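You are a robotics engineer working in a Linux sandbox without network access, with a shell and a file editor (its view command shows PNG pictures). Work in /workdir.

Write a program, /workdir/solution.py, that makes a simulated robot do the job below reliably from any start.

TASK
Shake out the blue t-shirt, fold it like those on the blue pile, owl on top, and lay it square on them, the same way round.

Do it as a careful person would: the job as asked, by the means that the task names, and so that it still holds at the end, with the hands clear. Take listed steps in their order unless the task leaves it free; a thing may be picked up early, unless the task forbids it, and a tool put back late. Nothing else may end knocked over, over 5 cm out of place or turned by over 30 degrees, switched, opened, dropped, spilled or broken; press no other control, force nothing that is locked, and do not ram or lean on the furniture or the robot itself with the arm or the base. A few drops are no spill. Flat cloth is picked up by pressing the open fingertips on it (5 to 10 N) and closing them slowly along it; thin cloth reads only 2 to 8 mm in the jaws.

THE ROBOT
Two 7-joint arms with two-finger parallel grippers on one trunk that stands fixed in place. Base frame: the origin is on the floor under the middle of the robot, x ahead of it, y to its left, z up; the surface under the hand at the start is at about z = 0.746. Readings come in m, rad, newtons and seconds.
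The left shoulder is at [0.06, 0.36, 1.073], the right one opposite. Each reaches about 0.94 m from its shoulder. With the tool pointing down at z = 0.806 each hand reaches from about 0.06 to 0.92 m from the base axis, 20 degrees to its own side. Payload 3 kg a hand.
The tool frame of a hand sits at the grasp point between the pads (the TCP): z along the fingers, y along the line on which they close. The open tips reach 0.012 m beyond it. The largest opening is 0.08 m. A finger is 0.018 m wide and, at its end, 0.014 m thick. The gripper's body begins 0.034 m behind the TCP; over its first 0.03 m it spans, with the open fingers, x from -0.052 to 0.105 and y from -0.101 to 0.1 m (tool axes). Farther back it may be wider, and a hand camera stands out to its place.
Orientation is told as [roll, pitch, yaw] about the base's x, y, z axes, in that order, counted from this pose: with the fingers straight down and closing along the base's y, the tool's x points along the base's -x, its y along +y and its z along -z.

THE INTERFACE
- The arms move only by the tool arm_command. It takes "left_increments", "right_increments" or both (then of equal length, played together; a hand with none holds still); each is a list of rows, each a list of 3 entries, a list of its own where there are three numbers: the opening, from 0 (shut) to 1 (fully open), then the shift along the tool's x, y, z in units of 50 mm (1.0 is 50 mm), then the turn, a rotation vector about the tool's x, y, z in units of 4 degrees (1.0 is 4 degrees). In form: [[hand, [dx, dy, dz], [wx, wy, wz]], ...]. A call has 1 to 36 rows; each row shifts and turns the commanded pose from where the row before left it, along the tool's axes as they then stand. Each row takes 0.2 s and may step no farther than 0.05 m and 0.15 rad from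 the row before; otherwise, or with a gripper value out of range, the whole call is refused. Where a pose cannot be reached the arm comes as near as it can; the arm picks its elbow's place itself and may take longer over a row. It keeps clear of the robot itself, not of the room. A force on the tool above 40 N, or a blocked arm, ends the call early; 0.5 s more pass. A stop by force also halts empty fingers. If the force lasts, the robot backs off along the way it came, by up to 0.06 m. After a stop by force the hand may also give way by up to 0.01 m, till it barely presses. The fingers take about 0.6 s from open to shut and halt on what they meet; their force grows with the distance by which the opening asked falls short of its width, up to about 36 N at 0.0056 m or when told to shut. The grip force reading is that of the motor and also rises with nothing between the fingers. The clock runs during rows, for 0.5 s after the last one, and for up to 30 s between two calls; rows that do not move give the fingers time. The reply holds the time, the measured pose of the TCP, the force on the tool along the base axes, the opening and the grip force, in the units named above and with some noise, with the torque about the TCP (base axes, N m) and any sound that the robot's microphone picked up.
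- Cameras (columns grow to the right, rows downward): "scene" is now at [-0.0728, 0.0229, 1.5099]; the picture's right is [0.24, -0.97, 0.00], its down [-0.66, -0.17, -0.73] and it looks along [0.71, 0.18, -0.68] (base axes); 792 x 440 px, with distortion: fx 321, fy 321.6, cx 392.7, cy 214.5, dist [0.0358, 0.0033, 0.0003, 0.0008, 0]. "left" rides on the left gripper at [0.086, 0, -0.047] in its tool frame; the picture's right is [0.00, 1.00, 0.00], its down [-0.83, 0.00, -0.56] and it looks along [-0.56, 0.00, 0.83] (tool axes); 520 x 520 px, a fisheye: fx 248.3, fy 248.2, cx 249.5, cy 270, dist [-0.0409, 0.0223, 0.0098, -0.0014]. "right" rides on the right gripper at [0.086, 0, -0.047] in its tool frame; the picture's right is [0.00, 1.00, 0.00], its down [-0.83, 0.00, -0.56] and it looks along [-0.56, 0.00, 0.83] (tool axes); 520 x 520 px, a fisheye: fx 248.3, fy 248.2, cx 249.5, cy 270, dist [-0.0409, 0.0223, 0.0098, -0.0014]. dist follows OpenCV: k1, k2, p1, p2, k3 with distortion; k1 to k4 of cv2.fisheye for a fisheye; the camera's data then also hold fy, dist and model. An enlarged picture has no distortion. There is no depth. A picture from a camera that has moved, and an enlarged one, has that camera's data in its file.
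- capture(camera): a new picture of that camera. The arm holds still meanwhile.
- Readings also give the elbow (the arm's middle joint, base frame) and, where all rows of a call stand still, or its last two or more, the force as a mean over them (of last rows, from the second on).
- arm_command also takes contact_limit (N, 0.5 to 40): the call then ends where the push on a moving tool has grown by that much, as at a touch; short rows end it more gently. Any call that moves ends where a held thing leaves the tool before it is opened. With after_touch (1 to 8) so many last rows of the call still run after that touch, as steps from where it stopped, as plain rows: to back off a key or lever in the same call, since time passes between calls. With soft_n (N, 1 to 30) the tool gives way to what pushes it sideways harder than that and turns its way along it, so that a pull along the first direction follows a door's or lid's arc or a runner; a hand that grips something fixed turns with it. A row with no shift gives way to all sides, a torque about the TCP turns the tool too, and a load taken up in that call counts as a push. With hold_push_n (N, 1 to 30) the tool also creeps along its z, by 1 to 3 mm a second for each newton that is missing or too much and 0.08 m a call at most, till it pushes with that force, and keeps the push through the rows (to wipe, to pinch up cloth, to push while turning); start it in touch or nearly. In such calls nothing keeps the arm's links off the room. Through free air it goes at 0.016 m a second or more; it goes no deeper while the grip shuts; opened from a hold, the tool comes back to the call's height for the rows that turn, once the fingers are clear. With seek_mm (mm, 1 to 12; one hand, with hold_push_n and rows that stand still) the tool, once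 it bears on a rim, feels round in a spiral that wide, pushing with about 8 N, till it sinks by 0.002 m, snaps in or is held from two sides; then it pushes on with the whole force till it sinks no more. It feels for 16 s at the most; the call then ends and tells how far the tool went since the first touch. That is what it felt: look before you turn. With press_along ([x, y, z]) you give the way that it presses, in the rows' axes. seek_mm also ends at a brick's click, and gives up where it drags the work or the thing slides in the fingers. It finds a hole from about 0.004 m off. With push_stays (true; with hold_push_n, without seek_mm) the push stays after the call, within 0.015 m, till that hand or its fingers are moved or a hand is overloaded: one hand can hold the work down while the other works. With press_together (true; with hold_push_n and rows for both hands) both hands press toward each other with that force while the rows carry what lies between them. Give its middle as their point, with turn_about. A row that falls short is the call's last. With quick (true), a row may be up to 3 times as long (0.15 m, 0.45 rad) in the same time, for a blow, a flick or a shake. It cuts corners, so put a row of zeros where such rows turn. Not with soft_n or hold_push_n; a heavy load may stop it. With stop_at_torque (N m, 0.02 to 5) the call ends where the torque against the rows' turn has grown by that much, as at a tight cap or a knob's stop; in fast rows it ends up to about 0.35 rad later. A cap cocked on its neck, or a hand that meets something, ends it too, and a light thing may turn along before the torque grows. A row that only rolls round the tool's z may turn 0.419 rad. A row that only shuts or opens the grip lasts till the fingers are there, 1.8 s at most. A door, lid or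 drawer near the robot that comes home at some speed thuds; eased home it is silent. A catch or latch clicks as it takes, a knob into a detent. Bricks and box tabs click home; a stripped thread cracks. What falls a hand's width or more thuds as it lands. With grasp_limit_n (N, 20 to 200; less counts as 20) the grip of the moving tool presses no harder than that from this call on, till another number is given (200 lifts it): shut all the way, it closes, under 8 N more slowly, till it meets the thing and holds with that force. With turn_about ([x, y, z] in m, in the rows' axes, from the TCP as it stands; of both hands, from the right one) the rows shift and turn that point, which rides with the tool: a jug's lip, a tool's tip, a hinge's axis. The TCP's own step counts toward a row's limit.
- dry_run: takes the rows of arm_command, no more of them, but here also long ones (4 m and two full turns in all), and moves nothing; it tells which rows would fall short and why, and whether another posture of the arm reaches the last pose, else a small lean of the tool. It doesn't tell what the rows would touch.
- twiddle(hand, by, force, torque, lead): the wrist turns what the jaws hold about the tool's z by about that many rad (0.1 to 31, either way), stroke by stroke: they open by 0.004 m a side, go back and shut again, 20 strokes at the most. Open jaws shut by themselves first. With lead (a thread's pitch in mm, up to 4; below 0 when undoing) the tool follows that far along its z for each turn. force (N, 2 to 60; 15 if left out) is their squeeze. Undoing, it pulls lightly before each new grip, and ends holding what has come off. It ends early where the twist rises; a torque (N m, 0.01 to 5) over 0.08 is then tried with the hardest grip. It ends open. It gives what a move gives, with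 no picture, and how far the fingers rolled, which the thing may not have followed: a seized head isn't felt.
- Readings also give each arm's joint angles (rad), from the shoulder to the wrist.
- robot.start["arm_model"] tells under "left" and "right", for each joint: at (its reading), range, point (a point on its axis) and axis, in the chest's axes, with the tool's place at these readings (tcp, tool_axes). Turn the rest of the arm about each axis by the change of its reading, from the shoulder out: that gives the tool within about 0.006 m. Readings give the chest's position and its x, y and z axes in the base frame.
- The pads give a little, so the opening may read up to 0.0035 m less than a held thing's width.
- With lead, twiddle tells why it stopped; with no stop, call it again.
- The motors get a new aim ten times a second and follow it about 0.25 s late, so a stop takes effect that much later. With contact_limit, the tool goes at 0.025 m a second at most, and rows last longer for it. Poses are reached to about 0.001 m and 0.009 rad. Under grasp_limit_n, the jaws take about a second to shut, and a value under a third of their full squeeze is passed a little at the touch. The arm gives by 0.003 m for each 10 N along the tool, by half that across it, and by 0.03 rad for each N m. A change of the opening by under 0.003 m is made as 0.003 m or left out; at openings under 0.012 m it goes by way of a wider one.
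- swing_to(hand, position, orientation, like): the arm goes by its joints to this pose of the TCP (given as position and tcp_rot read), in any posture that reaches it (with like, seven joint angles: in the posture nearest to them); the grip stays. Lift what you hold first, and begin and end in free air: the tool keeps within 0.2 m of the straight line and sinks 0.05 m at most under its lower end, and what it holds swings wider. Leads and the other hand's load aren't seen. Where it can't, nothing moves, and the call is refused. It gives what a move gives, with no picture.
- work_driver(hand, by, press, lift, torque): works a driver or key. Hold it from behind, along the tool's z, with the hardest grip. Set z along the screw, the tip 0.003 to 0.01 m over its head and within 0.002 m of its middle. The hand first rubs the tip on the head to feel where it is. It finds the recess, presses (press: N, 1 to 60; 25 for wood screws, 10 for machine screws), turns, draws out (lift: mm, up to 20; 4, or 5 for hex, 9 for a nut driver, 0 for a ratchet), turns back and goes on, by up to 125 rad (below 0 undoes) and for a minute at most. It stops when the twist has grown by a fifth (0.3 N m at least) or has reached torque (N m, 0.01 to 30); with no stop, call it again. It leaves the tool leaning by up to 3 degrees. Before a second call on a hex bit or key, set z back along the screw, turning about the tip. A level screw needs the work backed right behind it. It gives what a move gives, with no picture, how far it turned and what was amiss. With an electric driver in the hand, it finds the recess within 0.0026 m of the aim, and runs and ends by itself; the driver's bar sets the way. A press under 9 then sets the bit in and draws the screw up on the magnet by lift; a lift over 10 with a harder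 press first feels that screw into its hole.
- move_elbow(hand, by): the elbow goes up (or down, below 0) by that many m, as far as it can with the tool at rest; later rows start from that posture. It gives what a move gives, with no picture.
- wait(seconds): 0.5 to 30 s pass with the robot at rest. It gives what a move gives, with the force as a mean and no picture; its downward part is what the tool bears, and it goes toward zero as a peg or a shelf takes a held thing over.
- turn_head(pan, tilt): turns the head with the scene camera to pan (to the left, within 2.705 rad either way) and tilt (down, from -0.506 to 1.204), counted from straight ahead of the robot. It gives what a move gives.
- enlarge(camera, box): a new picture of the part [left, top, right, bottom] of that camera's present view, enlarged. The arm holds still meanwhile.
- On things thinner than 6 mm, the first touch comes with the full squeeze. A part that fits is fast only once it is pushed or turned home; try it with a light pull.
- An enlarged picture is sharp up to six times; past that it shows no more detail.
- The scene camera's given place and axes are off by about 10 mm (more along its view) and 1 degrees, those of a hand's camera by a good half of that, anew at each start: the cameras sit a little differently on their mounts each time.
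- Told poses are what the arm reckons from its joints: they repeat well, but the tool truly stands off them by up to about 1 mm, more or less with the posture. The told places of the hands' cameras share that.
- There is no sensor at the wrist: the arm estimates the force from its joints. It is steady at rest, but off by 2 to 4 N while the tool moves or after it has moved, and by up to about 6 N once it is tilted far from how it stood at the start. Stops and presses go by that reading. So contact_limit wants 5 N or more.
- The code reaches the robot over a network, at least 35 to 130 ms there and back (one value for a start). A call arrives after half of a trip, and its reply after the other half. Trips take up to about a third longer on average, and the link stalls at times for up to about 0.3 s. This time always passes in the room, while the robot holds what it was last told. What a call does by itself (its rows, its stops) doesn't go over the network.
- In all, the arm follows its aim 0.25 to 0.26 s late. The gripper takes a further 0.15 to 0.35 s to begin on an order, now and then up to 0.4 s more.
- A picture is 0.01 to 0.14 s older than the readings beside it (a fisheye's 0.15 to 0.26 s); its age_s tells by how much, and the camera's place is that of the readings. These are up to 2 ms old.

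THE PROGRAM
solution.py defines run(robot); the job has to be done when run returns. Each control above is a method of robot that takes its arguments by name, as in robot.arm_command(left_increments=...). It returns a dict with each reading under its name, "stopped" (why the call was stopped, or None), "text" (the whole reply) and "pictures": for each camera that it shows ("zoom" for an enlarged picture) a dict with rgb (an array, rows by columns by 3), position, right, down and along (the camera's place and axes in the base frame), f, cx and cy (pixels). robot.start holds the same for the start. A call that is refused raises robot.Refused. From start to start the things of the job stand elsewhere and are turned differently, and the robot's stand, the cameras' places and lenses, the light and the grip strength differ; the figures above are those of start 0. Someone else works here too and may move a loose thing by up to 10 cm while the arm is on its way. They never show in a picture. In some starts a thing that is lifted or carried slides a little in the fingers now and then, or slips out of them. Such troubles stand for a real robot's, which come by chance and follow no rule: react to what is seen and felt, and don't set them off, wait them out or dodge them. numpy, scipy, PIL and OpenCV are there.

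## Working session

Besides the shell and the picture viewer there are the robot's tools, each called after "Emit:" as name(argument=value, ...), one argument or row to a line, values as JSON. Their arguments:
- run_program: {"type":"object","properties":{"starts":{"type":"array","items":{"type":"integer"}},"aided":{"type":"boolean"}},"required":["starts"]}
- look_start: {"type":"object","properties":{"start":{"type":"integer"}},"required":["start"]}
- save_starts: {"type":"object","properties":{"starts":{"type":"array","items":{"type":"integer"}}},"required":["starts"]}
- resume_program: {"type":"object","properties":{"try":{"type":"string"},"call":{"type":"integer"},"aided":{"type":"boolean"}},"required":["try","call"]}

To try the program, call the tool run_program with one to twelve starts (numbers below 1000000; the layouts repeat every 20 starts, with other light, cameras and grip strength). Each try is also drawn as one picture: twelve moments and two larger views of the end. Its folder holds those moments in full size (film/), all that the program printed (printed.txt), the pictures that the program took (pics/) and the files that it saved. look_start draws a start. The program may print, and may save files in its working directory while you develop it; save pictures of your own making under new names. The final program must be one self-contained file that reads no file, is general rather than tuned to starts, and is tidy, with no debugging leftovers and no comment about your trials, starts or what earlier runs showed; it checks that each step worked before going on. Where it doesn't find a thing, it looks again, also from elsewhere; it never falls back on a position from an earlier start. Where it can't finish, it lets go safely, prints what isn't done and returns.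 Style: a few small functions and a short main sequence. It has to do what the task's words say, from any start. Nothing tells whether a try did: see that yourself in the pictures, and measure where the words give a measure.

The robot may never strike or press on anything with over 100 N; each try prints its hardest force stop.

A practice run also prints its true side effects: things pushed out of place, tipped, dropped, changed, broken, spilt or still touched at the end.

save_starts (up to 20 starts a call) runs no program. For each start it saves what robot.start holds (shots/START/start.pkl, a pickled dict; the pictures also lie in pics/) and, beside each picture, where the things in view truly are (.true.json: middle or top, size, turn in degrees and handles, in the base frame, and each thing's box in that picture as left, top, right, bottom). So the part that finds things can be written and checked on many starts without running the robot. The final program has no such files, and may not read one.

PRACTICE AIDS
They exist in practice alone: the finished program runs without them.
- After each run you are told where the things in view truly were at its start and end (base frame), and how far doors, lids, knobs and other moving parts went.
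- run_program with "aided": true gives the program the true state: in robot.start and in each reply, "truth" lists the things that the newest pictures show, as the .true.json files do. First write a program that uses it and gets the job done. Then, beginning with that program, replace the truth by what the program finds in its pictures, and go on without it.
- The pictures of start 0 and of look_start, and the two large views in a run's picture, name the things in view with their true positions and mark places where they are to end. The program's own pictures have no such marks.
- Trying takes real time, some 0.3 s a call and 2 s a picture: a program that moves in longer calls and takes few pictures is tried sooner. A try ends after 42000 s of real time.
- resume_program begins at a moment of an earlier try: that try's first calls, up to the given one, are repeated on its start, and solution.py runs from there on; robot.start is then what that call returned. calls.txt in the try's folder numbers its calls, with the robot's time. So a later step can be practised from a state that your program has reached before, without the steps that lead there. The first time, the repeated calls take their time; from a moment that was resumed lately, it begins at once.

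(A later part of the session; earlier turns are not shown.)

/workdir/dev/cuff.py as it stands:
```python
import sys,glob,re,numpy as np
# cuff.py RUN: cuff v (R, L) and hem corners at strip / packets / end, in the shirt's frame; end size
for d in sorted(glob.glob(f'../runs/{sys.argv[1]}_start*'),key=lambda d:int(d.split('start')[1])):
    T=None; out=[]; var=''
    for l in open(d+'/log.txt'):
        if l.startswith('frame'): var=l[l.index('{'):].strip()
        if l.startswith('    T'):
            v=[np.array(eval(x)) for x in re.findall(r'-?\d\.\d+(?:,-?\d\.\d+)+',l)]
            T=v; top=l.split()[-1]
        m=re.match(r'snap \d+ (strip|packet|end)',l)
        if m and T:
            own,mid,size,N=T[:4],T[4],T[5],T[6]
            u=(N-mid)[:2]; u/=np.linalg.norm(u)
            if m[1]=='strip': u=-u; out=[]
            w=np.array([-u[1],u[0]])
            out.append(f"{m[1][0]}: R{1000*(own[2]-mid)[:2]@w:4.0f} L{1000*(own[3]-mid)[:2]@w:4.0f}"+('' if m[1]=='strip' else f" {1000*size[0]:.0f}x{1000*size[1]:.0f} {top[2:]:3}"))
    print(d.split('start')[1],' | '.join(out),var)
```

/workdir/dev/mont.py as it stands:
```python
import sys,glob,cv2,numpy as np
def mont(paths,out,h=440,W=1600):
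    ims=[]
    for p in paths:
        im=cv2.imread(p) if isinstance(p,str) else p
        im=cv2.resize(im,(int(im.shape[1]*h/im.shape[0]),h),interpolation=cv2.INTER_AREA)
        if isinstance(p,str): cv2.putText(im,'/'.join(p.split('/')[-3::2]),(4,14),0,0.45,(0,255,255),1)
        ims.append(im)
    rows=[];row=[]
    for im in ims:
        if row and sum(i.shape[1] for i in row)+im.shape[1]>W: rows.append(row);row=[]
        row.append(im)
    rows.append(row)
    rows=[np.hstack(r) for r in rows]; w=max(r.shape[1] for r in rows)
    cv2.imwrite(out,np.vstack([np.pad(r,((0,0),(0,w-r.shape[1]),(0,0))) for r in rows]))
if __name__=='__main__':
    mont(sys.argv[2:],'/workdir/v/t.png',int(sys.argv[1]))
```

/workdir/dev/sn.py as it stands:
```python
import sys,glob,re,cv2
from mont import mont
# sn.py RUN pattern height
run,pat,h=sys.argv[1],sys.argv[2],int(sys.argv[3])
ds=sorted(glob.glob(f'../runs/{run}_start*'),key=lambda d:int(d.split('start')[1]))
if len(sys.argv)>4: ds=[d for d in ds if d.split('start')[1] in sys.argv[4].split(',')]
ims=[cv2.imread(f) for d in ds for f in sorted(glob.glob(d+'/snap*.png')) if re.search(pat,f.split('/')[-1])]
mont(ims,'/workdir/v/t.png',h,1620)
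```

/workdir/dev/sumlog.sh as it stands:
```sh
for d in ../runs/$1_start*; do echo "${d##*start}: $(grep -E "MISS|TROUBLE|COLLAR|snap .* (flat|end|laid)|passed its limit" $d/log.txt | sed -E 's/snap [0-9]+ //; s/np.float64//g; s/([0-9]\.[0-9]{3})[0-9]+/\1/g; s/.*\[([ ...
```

Emit:
run_program(
  starts=[140,141,142,143,144,148,150,151,153,155,158,159],
  aided=true,
)

```text
start 140: the program ran to its end; ended at 378 s after 165 calls; force stops 0; side effects: none; picture: runs/047_start140/film.png
truly, at the start (base frame, m): blue t-shirt middle [0.692, 0.244, 0.774], its own corners (two of the hem, then the upper outer ends) [[0.616, 0.222, 0.743], [0.684, 0.246, 0.743], [0.762, 0.159, 0.743], [0.621, 0.307, 0.743]], the middle of its top edge [0.779, 0.241, 0.747], 20% lying open; blue album page middle [0.612, -0.055, 0.756], turned -90.0 degrees; yellow album page middle [0.7, -0.055, 0.756], turned -90.0 degrees; purple album page middle [0.524, -0.055, 0.756], turned -90.0 degrees; spacer strip middle [0.662, -0.15, 0.755], turned -90.0 degrees; spacer strip middle [0.662, -0.2, 0.755], turned -90.0 degrees; spacer strip middle [0.662, -0.25, 0.755], turned -90.0 degrees; album back cover middle [0.552, -0.25, 0.767], turned -90.0 degrees
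truly, at the end (base frame, m): blue t-shirt middle [0.406, 0.872, 0.795], its own corners (two of the hem, then the upper outer ends) [[0.461, 0.94, 0.791], [0.461, 0.848, 0.793], [0.482, 0.862, 0.791], [0.432, 0.864, 0.804]], the middle of its top edge [0.522, 0.891, 0.79], 31% lying open; folded blue t-shirt middle [0.412, 0.878, 0.773], turned -87.0 degrees; folded blue t-shirt middle [0.423, 0.88, 0.752], turned -91.0 degrees; yellow napkin middle [0.662, 0.834, 0.766], its own corners [[0.687, 0.93, 0.768], [0.654, 0.829, 0.742], [0.716, 0.734, 0.742], [0.728, 0.9, 0.742]], 29% lying open; album back cover middle [0.552, -0.25, 0.767], turned -90.0 degrees; spacer strip middle [0.662, -0.25, 0.755], turned -90.0 degrees; spacer strip middle [0.662, -0.2, 0.755], turned -90.0 degrees; purple album page middle [0.524, -0.055, 0.756], turned -90.0 degrees; spacer strip middle [0.662, -0.15, 0.755], turned -90.0 degrees

start 141: the program ran to its end; ended at 398 s after 179 calls; force stops 0; side effects: none; picture: runs/047_start141/film.png
truly, at the start (base frame, m): blue t-shirt middle [0.709, 0.25, 0.774], its own corners (two of the hem, then the upper outer ends) [[0.632, 0.228, 0.743], [0.701, 0.252, 0.743], [0.779, 0.164, 0.743], [0.638, 0.313, 0.743]], the middle of its top edge [0.796, 0.246, 0.747], 20% lying open; purple album page middle [0.524, -0.055, 0.756], turned -90.0 degrees; blue album page middle [0.612, -0.055, 0.756], turned -90.0 degrees; spacer strip middle [0.662, -0.15, 0.755], turned -90.0 degrees; yellow album page middle [0.7, -0.055, 0.756], turned -90.0 degrees; album back cover middle [0.552, -0.25, 0.767], turned -90.0 degrees; spacer strip middle [0.662, -0.2, 0.755], turned -90.0 degrees; spacer strip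 middle [0.662, -0.25, 0.755], turned -90.0 degrees
truly, at the end (base frame, m): blue t-shirt middle [0.415, 0.878, 0.795], its own corners (two of the hem, then the upper outer ends) [[0.485, 0.917, 0.794], [0.478, 0.842, 0.794], [0.463, 0.921, 0.798], [0.447, 0.852, 0.793]], the middle of its top edge [0.53, 0.898, 0.787], 29% lying open; folded blue t-shirt middle [0.418, 0.876, 0.773], turned -89.0 degrees; folded blue t-shirt middle [0.428, 0.879, 0.752], turned -92.0 degrees; yellow napkin middle [0.662, 0.834, 0.766], its own corners [[0.687, 0.93, 0.768], [0.654, 0.829, 0.742], [0.716, 0.734, 0.742], [0.729, 0.899, 0.742]], 29% lying open; album back cover middle [0.552, -0.25, 0.767], turned -90.0 degrees; spacer strip middle [0.662, -0.25, 0.755], turned -90.0 degrees; spacer strip middle [0.662, -0.2, 0.755], turned -90.0 degrees; purple album page middle [0.524, -0.055, 0.756], turned -90.0 degrees; spacer strip middle [0.662, -0.15, 0.755], turned -90.0 degrees

start 142: the program ran to its end; ended at 421 s after 189 calls; force stops 0; side effects: none; picture: runs/047_start142/film.png
truly, at the start (base frame, m): blue t-shirt middle [0.707, 0.176, 0.774], its own corners (two of the hem, then the upper outer ends) [[0.632, 0.15, 0.743], [0.7, 0.178, 0.743], [0.782, 0.095, 0.743], [0.633, 0.235, 0.743]], the middle of its top edge [0.794, 0.177, 0.747], 21% lying open; purple album page middle [0.524, -0.155, 0.756], turned -90.0 degrees; blue album page middle [0.612, -0.155, 0.756], turned -90.0 degrees; yellow album page middle [0.7, -0.155, 0.756], turned -90.0 degrees; spacer strip middle [0.662, -0.25, 0.755], turned -90.0 degrees; spacer strip middle [0.662, -0.3, 0.755], turned -90.0 degrees; album back cover middle [0.552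, -0.35, 0.767], turned -90.0 degrees; spacer strip middle [0.662, -0.35, 0.755], turned -90.0 degrees
truly, at the end (base frame, m): blue t-shirt middle [0.42, 0.782, 0.794], its own corners (two of the hem, then the upper outer ends) [[0.508, 0.825, 0.791], [0.493, 0.714, 0.794], [0.463, 0.824, 0.797], [0.462, 0.752, 0.792]], the middle of its top edge [0.529, 0.809, 0.785], 30% lying open; folded blue t-shirt middle [0.419, 0.772, 0.773], turned -89.0 degrees; folded blue t-shirt middle [0.429, 0.776, 0.752], turned -92.0 degrees; yellow napkin middle [0.662, 0.734, 0.766], its own corners [[0.687, 0.83, 0.768], [0.654, 0.729, 0.742], [0.716, 0.634, 0.742], [0.728, 0.8, 0.742]], 29% lying open; album back cover middle [0.552, -0.35, 0.767], turned -90.0 degrees
Not done: squaring the shirt up (the shirt doesn't lie square on the pile).

start 143: the program ran to its end; ended at 320 s after 148 calls; force stops 0; side effects: none; picture: runs/047_start143/film.png
truly, at the start (base frame, m): blue t-shirt middle [0.691, -0.021, 0.774], its own corners (two of the hem, then the upper outer ends) [[0.613, -0.037, 0.743], [0.683, -0.018, 0.743], [0.754, -0.111, 0.743], [0.625, 0.047, 0.743]], the middle of its top edge [0.777, -0.031, 0.747], 20% lying open; purple album page middle [0.574, -0.305, 0.756], turned -90.0 degrees; blue album page middle [0.662, -0.305, 0.756], turned -90.0 degrees; spacer strip middle [0.712, -0.4, 0.755], turned -90.0 degrees; spacer strip middle [0.712, -0.45, 0.755], turned -90.0 degrees; yellow album page middle [0.75, -0.305, 0.756], turned -90.0 degrees; album back cover middle [0.602, -0.5, 0.767], turned -90.0 degrees; spacer strip middle [0.712, -0.5, 0.755], turned -90.0 degrees
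truly, at the end (base frame, m): blue t-shirt middle [0.457, 0.62, 0.796], its own corners (two of the hem, then the upper outer ends) [[0.514, 0.687, 0.79], [0.487, 0.615, 0.791], [0.531, 0.654, 0.785], [0.493, 0.585, 0.8]], the middle of its top edge [0.574, 0.626, 0.787], 28% lying open; folded blue t-shirt middle [0.468, 0.625, 0.773], turned -89.0 degrees; folded blue t-shirt middle [0.478, 0.628, 0.752], turned -92.0 degrees; yellow napkin middle [0.712, 0.584, 0.766], its own corners [[0.737, 0.68, 0.768], [0.704, 0.579, 0.742], [0.766, 0.484, 0.742], [0.778, 0.65, 0.742]], 29% lying open; purple album page middle [0.574, -0.305, 0.756], turned -90.0 degrees; album back cover middle [0.602, -0.5, 0.767], turned -90.0 degrees; blue album page middle [0.662, -0.305, 0.756], turned -90.0 degrees; spacer strip middle [0.712, -0.4, 0.755], turned -90.0 degrees; spacer strip middle [0.712, -0.45, 0.755], turned -90.0 degrees; spacer strip middle [0.712, -0.5, 0.755], turned -90.0 degrees

start 144: the program ran to its end; ended at 331 s after 156 calls; force stops 0; side effects: none; picture: runs/047_start144/film.png
truly, at the start (base frame, m): blue t-shirt middle [0.684, 0.168, 0.774], its own corners (two of the hem, then the upper outer ends) [[0.613, 0.134, 0.743], [0.677, 0.169, 0.743], [0.767, 0.095, 0.743], [0.605, 0.219, 0.743]], the middle of its top edge [0.771, 0.178, 0.747], 20% lying open; purple album page middle [0.524, -0.155, 0.756], turned -90.0 degrees; blue album page middle [0.612, -0.155, 0.756], turned -90.0 degrees
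truly, at the end (base frame, m): blue t-shirt middle [0.408, 0.772, 0.796], its own corners (two of the hem, then the upper outer ends) [[0.466, 0.835, 0.791], [0.442, 0.754, 0.791], [0.47, 0.783, 0.793], [0.453, 0.728, 0.797]], the middle of its top edge [0.518, 0.776, 0.785], 29% lying open; folded blue t-shirt middle [0.419, 0.773, 0.773], turned -89.0 degrees; folded blue t-shirt middle [0.429, 0.776, 0.752], turned -92.0 degrees; yellow napkin middle [0.662, 0.733, 0.766], its own corners [[0.688, 0.83, 0.768], [0.655, 0.728, 0.742], [0.716, 0.634, 0.742], [0.728, 0.799, 0.742]], 29% lying open; album back cover middle [0.552, -0.35, 0.767], turned -90.0 degrees; purple album page middle [0.524, -0.155, 0.756], turned -90.0 degrees; spacer strip middle [0.662, -0.35, 0.755], turned -90.0 degrees; spacer strip middle [0.662, -0.3, 0.755], turned -90.0 degrees; spacer strip middle [0.662, -0.25, 0.755], turned -90.0 degrees; blue album page middle [0.612, -0.155, 0.756], turned -90.0 degrees; yellow album page middle [0.7, -0.155, 0.756], turned -90.0 degrees

start 148: the program ran to its end; ended at 314 s after 147 calls; force stops 0; side effects: none; picture: runs/047_start148/film.png
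truly, at the start (base frame, m): blue t-shirt middle [0.668, 0.059, 0.774], its own corners (two of the hem, then the upper outer ends) [[0.589, 0.053, 0.743], [0.661, 0.063, 0.743], [0.719, -0.038, 0.743], [0.611, 0.135, 0.743]], the middle of its top edge [0.752, 0.039, 0.747], 21% lying open; purple album page middle [0.524, -0.255, 0.756], turned -90.0 degrees; blue album page middle [0.612, -0.255, 0.756], turned -90.0 degrees; yellow album page middle [0.7, -0.255, 0.756], turned -90.0 degrees; spacer strip middle [0.662, -0.35, 0.755], turned -90.0 degrees; album back cover middle [0.552, -0.45, 0.767], turned -90.0 degrees; spacer strip middle [0.662, -0.4, 0.755], turned -90.0 degrees; spacer strip middle [0.662, -0.45, 0.755], turned -90.0 degrees
truly, at the end (base frame, m): blue t-shirt middle [0.407, 0.684, 0.794], its own corners (two of the hem, then the upper outer ends) [[0.48, 0.72, 0.792], [0.478, 0.583, 0.793], [0.45, 0.729, 0.794], [0.42, 0.67, 0.801]], the middle of its top edge [0.523, 0.689, 0.785], 29% lying open; folded blue t-shirt middle [0.418, 0.68, 0.773], turned -89.0 degrees; folded blue t-shirt middle [0.428, 0.683, 0.752], turned -92.0 degrees; yellow napkin middle [0.662, 0.633, 0.766], its own corners [[0.688, 0.73, 0.768], [0.655, 0.628, 0.742], [0.716, 0.534, 0.742], [0.728, 0.699, 0.742]], 29% lying open; purple album page middle [0.524, -0.255, 0.756], turned -90.0 degrees; album back cover middle [0.552, -0.45, 0.767], turned -90.0 degrees; blue album page middle [0.612, -0.255, 0.756], turned -90.0 degrees; spacer strip middle [0.662, -0.35, 0.755], turned -90.0 degrees; spacer strip middle [0.662, -0.4, 0.755], turned -90.0 degrees; spacer strip middle [0.662, -0.45, 0.755], turned -90.0 degrees; yellow album page middle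 [0.7, -0.255, 0.756], turned -90.0 degrees

start 150: the program ran to its end; ended at 343 s after 152 calls; force stops 0; side effects: none; picture: runs/047_start150/film.png
truly, at the start (base frame, m): blue t-shirt middle [0.679, 0.019, 0.774], its own corners (two of the hem, then the upper outer ends) [[0.6, 0.013, 0.743], [0.672, 0.022, 0.743], [0.73, -0.079, 0.743], [0.623, 0.095, 0.743]], the middle of its top edge [0.763, -0.003, 0.747], 21% lying open; purple album page middle [0.524, -0.305, 0.756], turned -90.0 degrees; blue album page middle [0.612, -0.305, 0.756], turned -90.0 degrees; yellow album page middle [0.7, -0.305, 0.756], turned -90.0 degrees; spacer strip middle [0.662, -0.4, 0.755], turned -90.0 degrees; spacer strip middle [0.662, -0.45, 0.755], turned -90.0 degrees; album back cover middle [0.552, -0.5, 0.767], turned -90.0 degrees
truly, at the end (base frame, m): blue t-shirt middle [0.41, 0.629, 0.796], its own corners (two of the hem, then the upper outer ends) [[0.47, 0.703, 0.79], [0.477, 0.536, 0.795], [0.459, 0.649, 0.792], [0.44, 0.601, 0.797]], the middle of its top edge [0.521, 0.646, 0.785], 29% lying open; folded blue t-shirt middle [0.419, 0.621, 0.773], turned -89.0 degrees; folded blue t-shirt middle [0.429, 0.625, 0.752], turned -91.0 degrees; yellow napkin middle [0.662, 0.584, 0.766], its own corners [[0.687, 0.68, 0.768], [0.654, 0.579, 0.742], [0.716, 0.484, 0.742], [0.728, 0.65, 0.742]], 29% lying open; purple album page middle [0.524, -0.305, 0.756], turned -90.0 degrees; album back cover middle [0.552, -0.5, 0.767], turned -90.0 degrees; blue album page middle [0.612, -0.305, 0.756], turned -90.0 degrees; spacer strip middle [0.662, -0.4, 0.755], turned -90.0 degrees; spacer strip middle [0.662, -0.45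, 0.755], turned -90.0 degrees; spacer strip middle [0.662, -0.5, 0.755], turned -90.0 degrees; yellow album page middle [0.7, -0.305, 0.756], turned -90.0 degrees

start 151: the program ran to its end; ended at 350 s after 157 calls; force stops 0; side effects: none; picture: runs/047_start151/film.png
truly, at the start (base frame, m): blue t-shirt middle [0.724, 0.137, 0.774], its own corners (two of the hem, then the upper outer ends) [[0.646, 0.152, 0.743], [0.718, 0.142, 0.743], [0.748, 0.03, 0.743], [0.689, 0.225, 0.743]], the middle of its top edge [0.8, 0.095, 0.747], 20% lying open; yellow album page middle [0.7, -0.155, 0.756], turned -90.0 degrees; blue album page middle [0.612, -0.155, 0.756], turned -90.0 degrees; spacer strip middle [0.662, -0.25, 0.755], turned -90.0 degrees; purple album page middle [0.524, -0.155, 0.756], turned -90.0 degrees; spacer strip middle [0.662, -0.3, 0.755], turned -90.0 degrees; spacer strip middle [0.662, -0.35, 0.755], turned -90.0 degrees; album leaflet middle [0.913, -0.35, 0.873], turned -90.0 degrees; album back cover middle [0.552, -0.35, 0.767], turned -90.0 degrees
truly, at the end (base frame, m): blue t-shirt middle [0.41, 0.778, 0.795], its own corners (two of the hem, then the upper outer ends) [[0.485, 0.831, 0.79], [0.469, 0.747, 0.79], [0.453, 0.825, 0.795], [0.441, 0.755, 0.799]], the middle of its top edge [0.529, 0.794, 0.785], 29% lying open; folded blue t-shirt middle [0.419, 0.77, 0.773], turned -89.0 degrees; folded blue t-shirt middle [0.429, 0.774, 0.752], turned -91.0 degrees; yellow napkin middle [0.662, 0.733, 0.766], its own corners [[0.688, 0.83, 0.768], [0.655, 0.728, 0.742], [0.716, 0.634, 0.742], [0.728, 0.799, 0.742]], 29% lying open; album back cover middle [0.552, -0.35, 0.767], turned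 -90.0 degrees; purple album page middle [0.524, -0.155, 0.756], turned -90.0 degrees; spacer strip middle [0.662, -0.35, 0.755], turned -90.0 degrees; spacer strip middle [0.662, -0.3, 0.755], turned -90.0 degrees; spacer strip middle [0.662, -0.25, 0.755], turned -90.0 degrees; blue album page middle [0.612, -0.155, 0.756], turned -90.0 degrees; yellow album page middle [0.7, -0.155, 0.756], turned -90.0 degrees

start 153: the program ran to its end; ended at 353 s after 157 calls; force stops 0; side effects: none; picture: runs/047_start153/film.png
truly, at the start (base frame, m): blue t-shirt middle [0.682, 0.049, 0.774], its own corners (two of the hem, then the upper outer ends) [[0.604, 0.032, 0.743], [0.674, 0.051, 0.743], [0.745, -0.041, 0.743], [0.616, 0.116, 0.743]], the middle of its top edge [0.768, 0.039, 0.747], 20% lying open; purple album page middle [0.524, -0.255, 0.756], turned -90.0 degrees; blue album page middle [0.612, -0.255, 0.756], turned -90.0 degrees; yellow album page middle [0.7, -0.255, 0.756], turned -90.0 degrees; spacer strip middle [0.662, -0.35, 0.755], turned -90.0 degrees; album back cover middle [0.552, -0.45, 0.767], turned -90.0 degrees; spacer strip middle [0.662, -0.4, 0.755], turned -90.0 degrees; spacer strip middle [0.662, -0.45, 0.755], turned -90.0 degrees
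truly, at the end (base frame, m): blue t-shirt middle [0.406, 0.678, 0.795], its own corners (two of the hem, then the upper outer ends) [[0.477, 0.744, 0.791], [0.455, 0.667, 0.792], [0.435, 0.631, 0.796], [0.425, 0.66, 0.803]], the middle of its top edge [0.525, 0.692, 0.785], 30% lying open; folded blue t-shirt middle [0.416, 0.678, 0.773], turned -86.0 degrees; folded blue t-shirt middle [0.428, 0.679, 0.752], turned -90.0 degrees; yellow napkin middle [0.662, 0.633, 0.766], its own corners [[0.688, 0.73, 0.768], [0.655, 0.628, 0.742], [0.716, 0.534, 0.742], [0.728, 0.699, 0.742]], 29% lying open; purple album page middle [0.524, -0.255, 0.756], turned -90.0 degrees; album back cover middle [0.552, -0.45, 0.767], turned -90.0 degrees; blue album page middle [0.612, -0.255, 0.756], turned -90.0 degrees; spacer strip middle [0.662, -0.35, 0.755], turned -90.0 degrees; spacer strip middle [0.662, -0.4, 0.755], turned -90.0 degrees; spacer strip middle [0.662, -0.45, 0.755], turned -90.0 degrees; yellow album page middle [0.7, -0.255, 0.756], turned -90.0 degrees

start 155: the program ran to its end; ended at 480 s after 215 calls; force stops 0; side effects: none; picture: runs/047_start155/film.png
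truly, at the start (base frame, m): blue t-shirt middle [0.706, -0.018, 0.774], its own corners (two of the hem, then the upper outer ends) [[0.627, -0.007, 0.743], [0.7, -0.013, 0.743], [0.735, -0.125, 0.743], [0.667, 0.068, 0.743]], the middle of its top edge [0.784, -0.057, 0.747], 21% lying open; purple album page middle [0.574, -0.305, 0.756], turned -90.0 degrees; blue album page middle [0.662, -0.305, 0.756], turned -90.0 degrees; yellow album page middle [0.75, -0.305, 0.756], turned -90.0 degrees; spacer strip middle [0.712, -0.4, 0.755], turned -90.0 degrees; spacer strip middle [0.712, -0.45, 0.755], turned -90.0 degrees; album back cover middle [0.602, -0.5, 0.767], turned -90.0 degrees; spacer strip middle [0.712, -0.5, 0.755], turned -90.0 degrees
truly, at the end (base frame, m): blue t-shirt middle [0.459, 0.621, 0.796], its own corners (two of the hem, then the upper outer ends) [[0.523, 0.643, 0.797], [0.525, 0.6, 0.793], [0.487, 0.669, 0.796], [0.487, 0.59, 0.802]], the middle of its top edge [0.573, 0.637, 0.785], 28% lying open; folded blue t-shirt middle [0.468, 0.623, 0.773], turned -89.0 degrees; folded blue t-shirt middle [0.479, 0.627, 0.752], turned -92.0 degrees; yellow napkin middle [0.712, 0.584, 0.766], its own corners [[0.737, 0.68, 0.768], [0.704, 0.579, 0.742], [0.766, 0.484, 0.742], [0.778, 0.65, 0.742]], 29% lying open; purple album page middle [0.574, -0.305, 0.756], turned -90.0 degrees; album back cover middle [0.602, -0.5, 0.767], turned -90.0 degrees; blue album page middle [0.662, -0.305, 0.756], turned -90.0 degrees; spacer strip middle [0.712, -0.4, 0.755], turned -90.0 degrees; spacer strip middle [0.712, -0.45, 0.755], turned -90.0 degrees; spacer strip middle [0.712, -0.5, 0.755], turned -90.0 degrees; yellow album page middle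 [0.75, -0.305, 0.756], turned -90.0 degrees

start 158: the program ran to its end; ended at 314 s after 144 calls; force stops 0; side effects: none; picture: runs/047_start158/film.png
truly, at the start (base frame, m): blue t-shirt middle [0.718, 0.1, 0.774], its own corners (two of the hem, then the upper outer ends) [[0.639, 0.103, 0.743], [0.711, 0.104, 0.743], [0.758, -0.003, 0.743], [0.67, 0.182, 0.743]], the middle of its top edge [0.799, 0.07, 0.747], 21% lying open; blue album page middle [0.612, -0.205, 0.756], turned -90.0 degrees; purple album page middle [0.524, -0.205, 0.756], turned -90.0 degrees; yellow album page middle [0.7, -0.205, 0.756], turned -90.0 degrees; spacer strip middle [0.662, -0.3, 0.755], turned -90.0 degrees; spacer strip middle [0.662, -0.35, 0.755], turned -90.0 degrees; album back cover middle [0.552, -0.4, 0.767], turned -90.0 degrees; spacer strip middle [0.662, -0.4, 0.755], turned -90.0 degrees; album leaflet middle [0.913, -0.4, 0.873], turned -90.0 degrees
truly, at the end (base frame, m): blue t-shirt middle [0.413, 0.73, 0.797], its own corners (two of the hem, then the upper outer ends) [[0.495, 0.783, 0.791], [0.468, 0.723, 0.792], [0.454, 0.785, 0.795], [0.432, 0.694, 0.805]], the middle of its top edge [0.525, 0.752, 0.785], 27% lying open; folded blue t-shirt middle [0.419, 0.723, 0.773], turned -89.0 degrees; folded blue t-shirt middle [0.429, 0.727, 0.752], turned -92.0 degrees; yellow napkin middle [0.662, 0.683, 0.766], its own corners [[0.688, 0.78, 0.768], [0.655, 0.678, 0.742], [0.716, 0.584, 0.742], [0.728, 0.749, 0.742]], 29% lying open; album back cover middle [0.552, -0.4, 0.767], turned -90.0 degrees; purple album page middle [0.524, -0.205, 0.756], turned -90.0 degrees; blue album page middle [0.612, -0.205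, 0.756], turned -90.0 degrees; spacer strip middle [0.662, -0.35, 0.755], turned -90.0 degrees; spacer strip middle [0.662, -0.4, 0.755], turned -90.0 degrees; spacer strip middle [0.662, -0.3, 0.755], turned -90.0 degrees; yellow album page middle [0.7, -0.205, 0.756], turned -90.0 degrees

start 159: the program ran to its end; ended at 372 s after 166 calls; force stops 0; side effects: none; picture: runs/047_start159/film.png
truly, at the start (base frame, m): blue t-shirt middle [0.665, 0.108, 0.774], its own corners (two of the hem, then the upper outer ends) [[0.588, 0.128, 0.743], [0.659, 0.113, 0.743], [0.681, -0.001, 0.743], [0.637, 0.198, 0.743]], the middle of its top edge [0.737, 0.06, 0.747], 21% lying open; blue album page middle [0.612, -0.205, 0.756], turned -90.0 degrees; yellow album page middle [0.7, -0.205, 0.756], turned -90.0 degrees; spacer strip middle [0.662, -0.3, 0.755], turned -90.0 degrees; spacer strip middle [0.662, -0.35, 0.755], turned -90.0 degrees; purple album page middle [0.524, -0.205, 0.756], turned -90.0 degrees; spacer strip middle [0.662, -0.4, 0.755], turned -90.0 degrees; album back cover middle [0.552, -0.4, 0.767], turned -90.0 degrees; album leaflet middle [0.913, -0.4, 0.873], turned -90.0 degrees
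truly, at the end (base frame, m): blue t-shirt middle [0.41, 0.728, 0.791], its own corners (two of the hem, then the upper outer ends) [[0.478, 0.791, 0.791], [0.472, 0.688, 0.801], [0.498, 0.645, 0.779], [0.437, 0.734, 0.798]], the middle of its top edge [0.521, 0.751, 0.785], 32% lying open; folded blue t-shirt middle [0.409, 0.749, 0.773], turned -89.0 degrees; folded blue t-shirt middle [0.425, 0.729, 0.752], turned -94.0 degrees; yellow napkin middle [0.662, 0.683, 0.766], its own corners [[0.688, 0.78, 0.768], [0.655, 0.678, 0.742], [0.716, 0.584, 0.742], [0.728, 0.749, 0.742]], 29% lying open; album back cover middle [0.552, -0.4, 0.767], turned -90.0 degrees; purple album page middle [0.524, -0.205, 0.756], turned -90.0 degrees
Not done: squaring the shirt up (the shirt doesn't lie square on the pile).
```

```bash
cd /workdir/dev && cp job.py job_047.py; bash sumlog.sh 047; python3 sn.py 047 '_end' 400
```

```text
140: flat 0.006|COLLAR 0.178 [(0.166), (0.165)]|laid 7,5,1,17 o6|laid 7,16,1,1 o11|laid 2,5,7,11 o7|end 2,10,7,7 o8|
141: flat 0.006|COLLAR 0.176 [(0.165), (0.161)]|laid 10,12,-8,4 o10|laid 10,9,-8,4 o10|laid 10,9,-9,4 o10|end 10,14,-7,6 o10|
142: TROUBLE the hem didn't fall open|flat 0.005|COLLAR 0.178 [(0.166), (0.166)]|laid 7,20,-10,10 o20|laid 7,26,-10,10 o21|laid 9,24,-11,9 o21|end 9,23,-10,9 o21|TROUBLE the shirt doesn't lie square on the pile|
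143: flat 0.005|COLLAR 0.177 [(0.158), (0.158)]|laid -2,-4,5,8 o5|end -1,-3,7,8 o1|
144: flat 0.007|COLLAR 0.178 [(0.163), (0.165)]|laid 4,2,5,5 o12|end 4,3,5,7 o12|
148: flat 0.005|COLLAR 0.179 [(0.163), (0.163)]|laid -2,2,-1,14 o21|laid -2,6,-1,6 o26|end -1,8,2,5 o25|
150: flat 0.006|COLLAR 0.180 [(0.163), (0.163)]|laid -3,8,3,14 o24|laid -3,9,1,5 o25|end 0,11,1,10 o25|
151: flat 0.006|COLLAR 0.175 [(0.165), (0.162)]|laid 7,11,0,1 o9|laid 7,9,0,1 o9|end 7,12,-0,1 o8|
153: flat 0.005|COLLAR 0.178 [(0.164), (0.161)]|laid 5,3,2,23 o12|laid 4,13,3,7 o18|laid 4,11,3,7 o18|end 5,13,3,9 o16|
155: flat 0.016|flat 0.019|flat 0.005|COLLAR 0.176 [(0.167), (0.160)]|laid 3,5,-8,8 o-3|end 5,7,-6,8 o-2|
158: flat 0.005|COLLAR 0.179 [(0.163), (0.165)]|laid 6,-1,-10,-2 o12|end 6,9,-7,-4 o9|
159: flat 0.008|COLLAR 0.180 [(0.165), (0.161)]|laid 13,17,-8,30 o2|laid 10,36,-1,3 o12|laid 4,13,1,19 o-2|end 5,30,2,13 o16|TROUBLE the shirt doesn't lie square on the pile|
```

View /workdir/v/t.png

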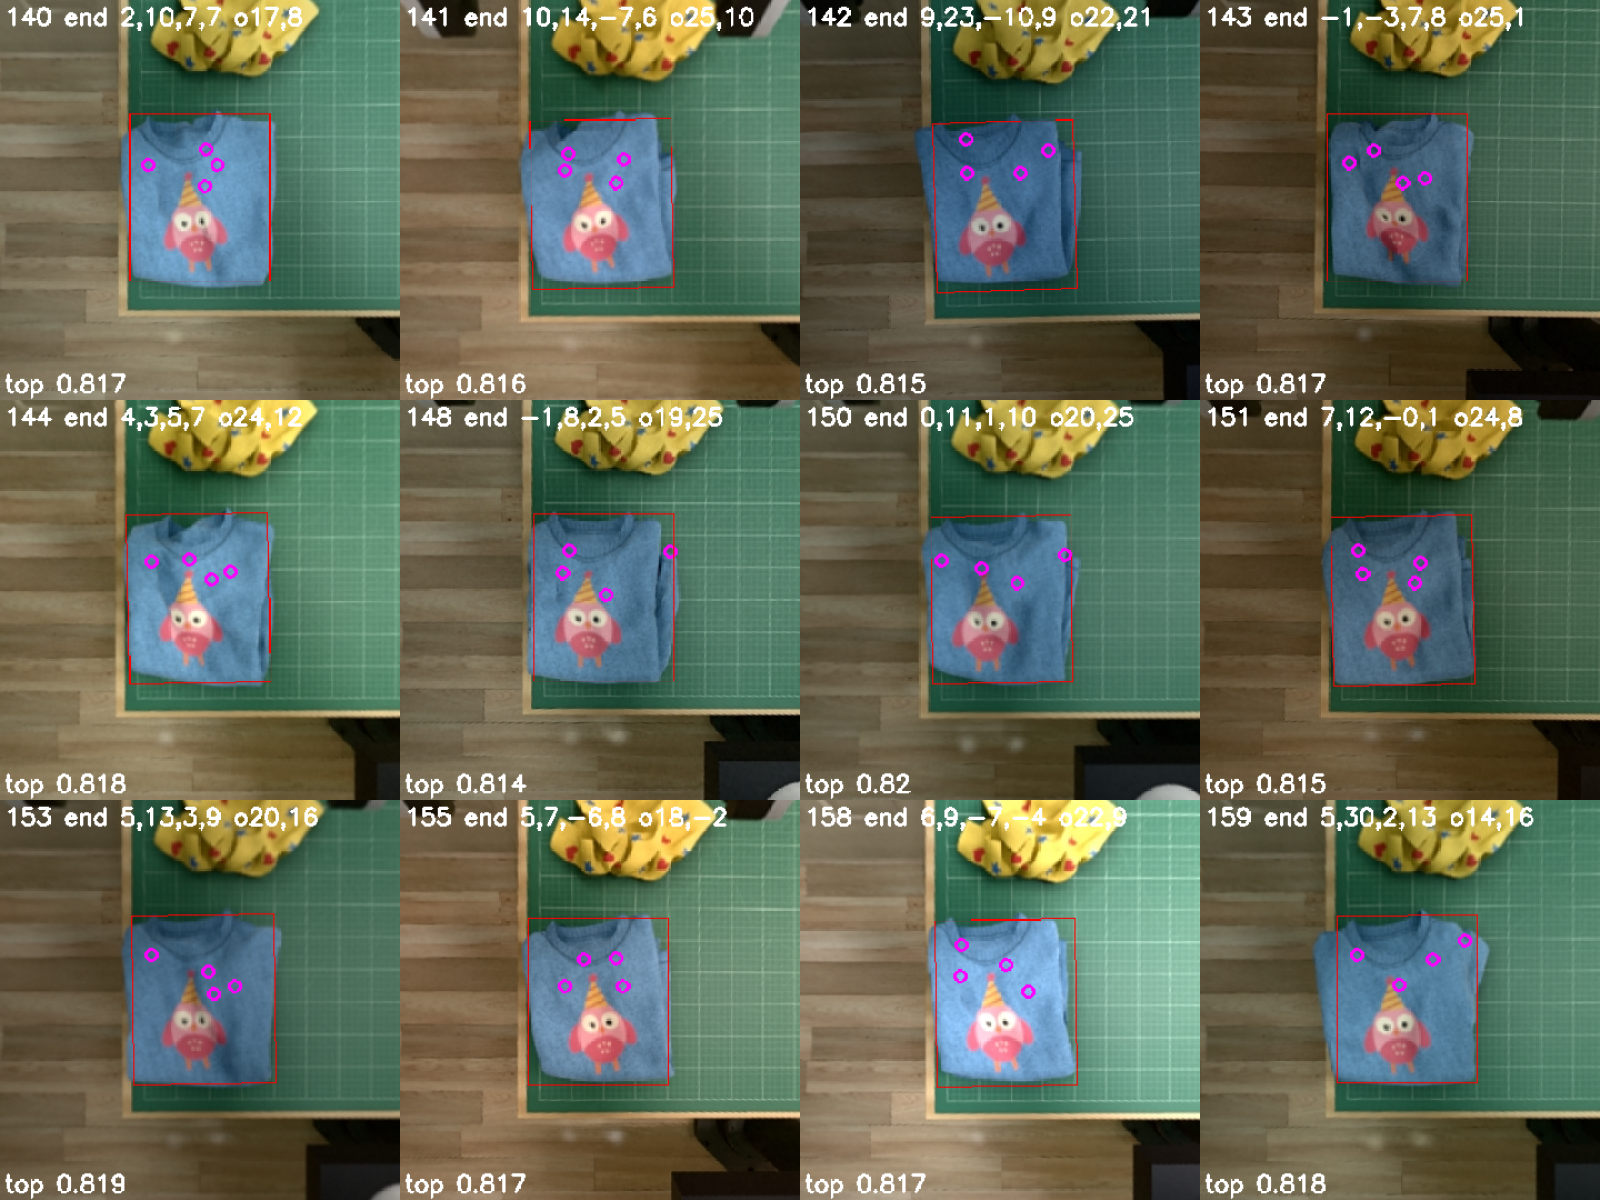

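```bash
cd /workdir/dev && python3 cuff.py 047 | sed -E 's/\| p:[^|]*\| p:[^|]*\| p:/| p:/'; for d in ../runs/047_start*; do echo -n "${d##*start}:"; grep "snap .* pile" $d/log.txt | awk '{printf " %s", $5}'; grep "snap .* packet" $d/log.txt | tail -1 | awk '{print " ", $4}'; done; python3 sn.py 047 'heap|lay1|flat' 200 142,155; cp ../v/t.png ../v/t2.png; python3 sn.py 047 'strip|packet|laid' 200 142,159
```

```text
140 s: R  32 L -32 | p: R  37 L -33 218x169 777 | e: R -23 L -13 173x218 817 {}
141 s: R  37 L -24 | p: R  32 L -29 187x213 778 | e: R  36 L -29 179x209 816 {}
142 s: R  36 L -38 | p: R  32 L -40 178x194 778 | e: R  29 L -42 177x210 815 {}
143 s: R  53 L -46 | p: R  54 L -41 177x212 778 | e: R  31 L -34 170x210 817 {}
144 s: R  21 L -41 | p: R  28 L -44 186x204 782 | e: R  10 L -44 178x211 818 {}
148 s: R  37 L -19 | p: R  40 L -18 176x211 775 | e: R  42 L -16 177x216 814 {}
150 s: R  23 L  -6 | p: R  26 L -12 188x203 779 | e: R  15 L -29 173x211 82  {}
151 s: R  42 L -35 | p: R  38 L -30 186x214 775 | e: R  43 L -24 184x220 815 {}
153 s: R -35 L -38 | p: R -18 L -36 176x212 781 | e: R -50 L -20 205x210 819 {}
155 s: R  37 L -31 | p: R  39 L -36 176x216 776 | e: R  42 L -37 181x218 817 {}
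158 s: R  36 L -56 | p: R  43 L -42 184x197 785 | e: R  48 L -35 184x203 817 {}
159 s: R  24 L  -7 | p: R  20 L  -3 183x196 78  | e: R -99 L   1 184x193 818 {}
140: 0.7839 0.7820  0.235,0.187
141: 0.7868 0.7844  0.233,0.192
142: 0.7845 0.7827  0.221,0.202
143: 0.7796 0.7811  0.229,0.183
144: 0.7812 0.7811  0.235,0.188
148: 0.7825 0.7831  0.228,0.192
150: 0.7805 0.7828  0.225,0.198
151: 0.7842 0.7825  0.234,0.191
153: 0.7827 0.7809  0.231,0.188
155: 0.7821 0.7852  0.225,0.182
158: 0.7816 0.7859  0.222,0.184
159: 0.7817 0.7827  0.225,0.199
```

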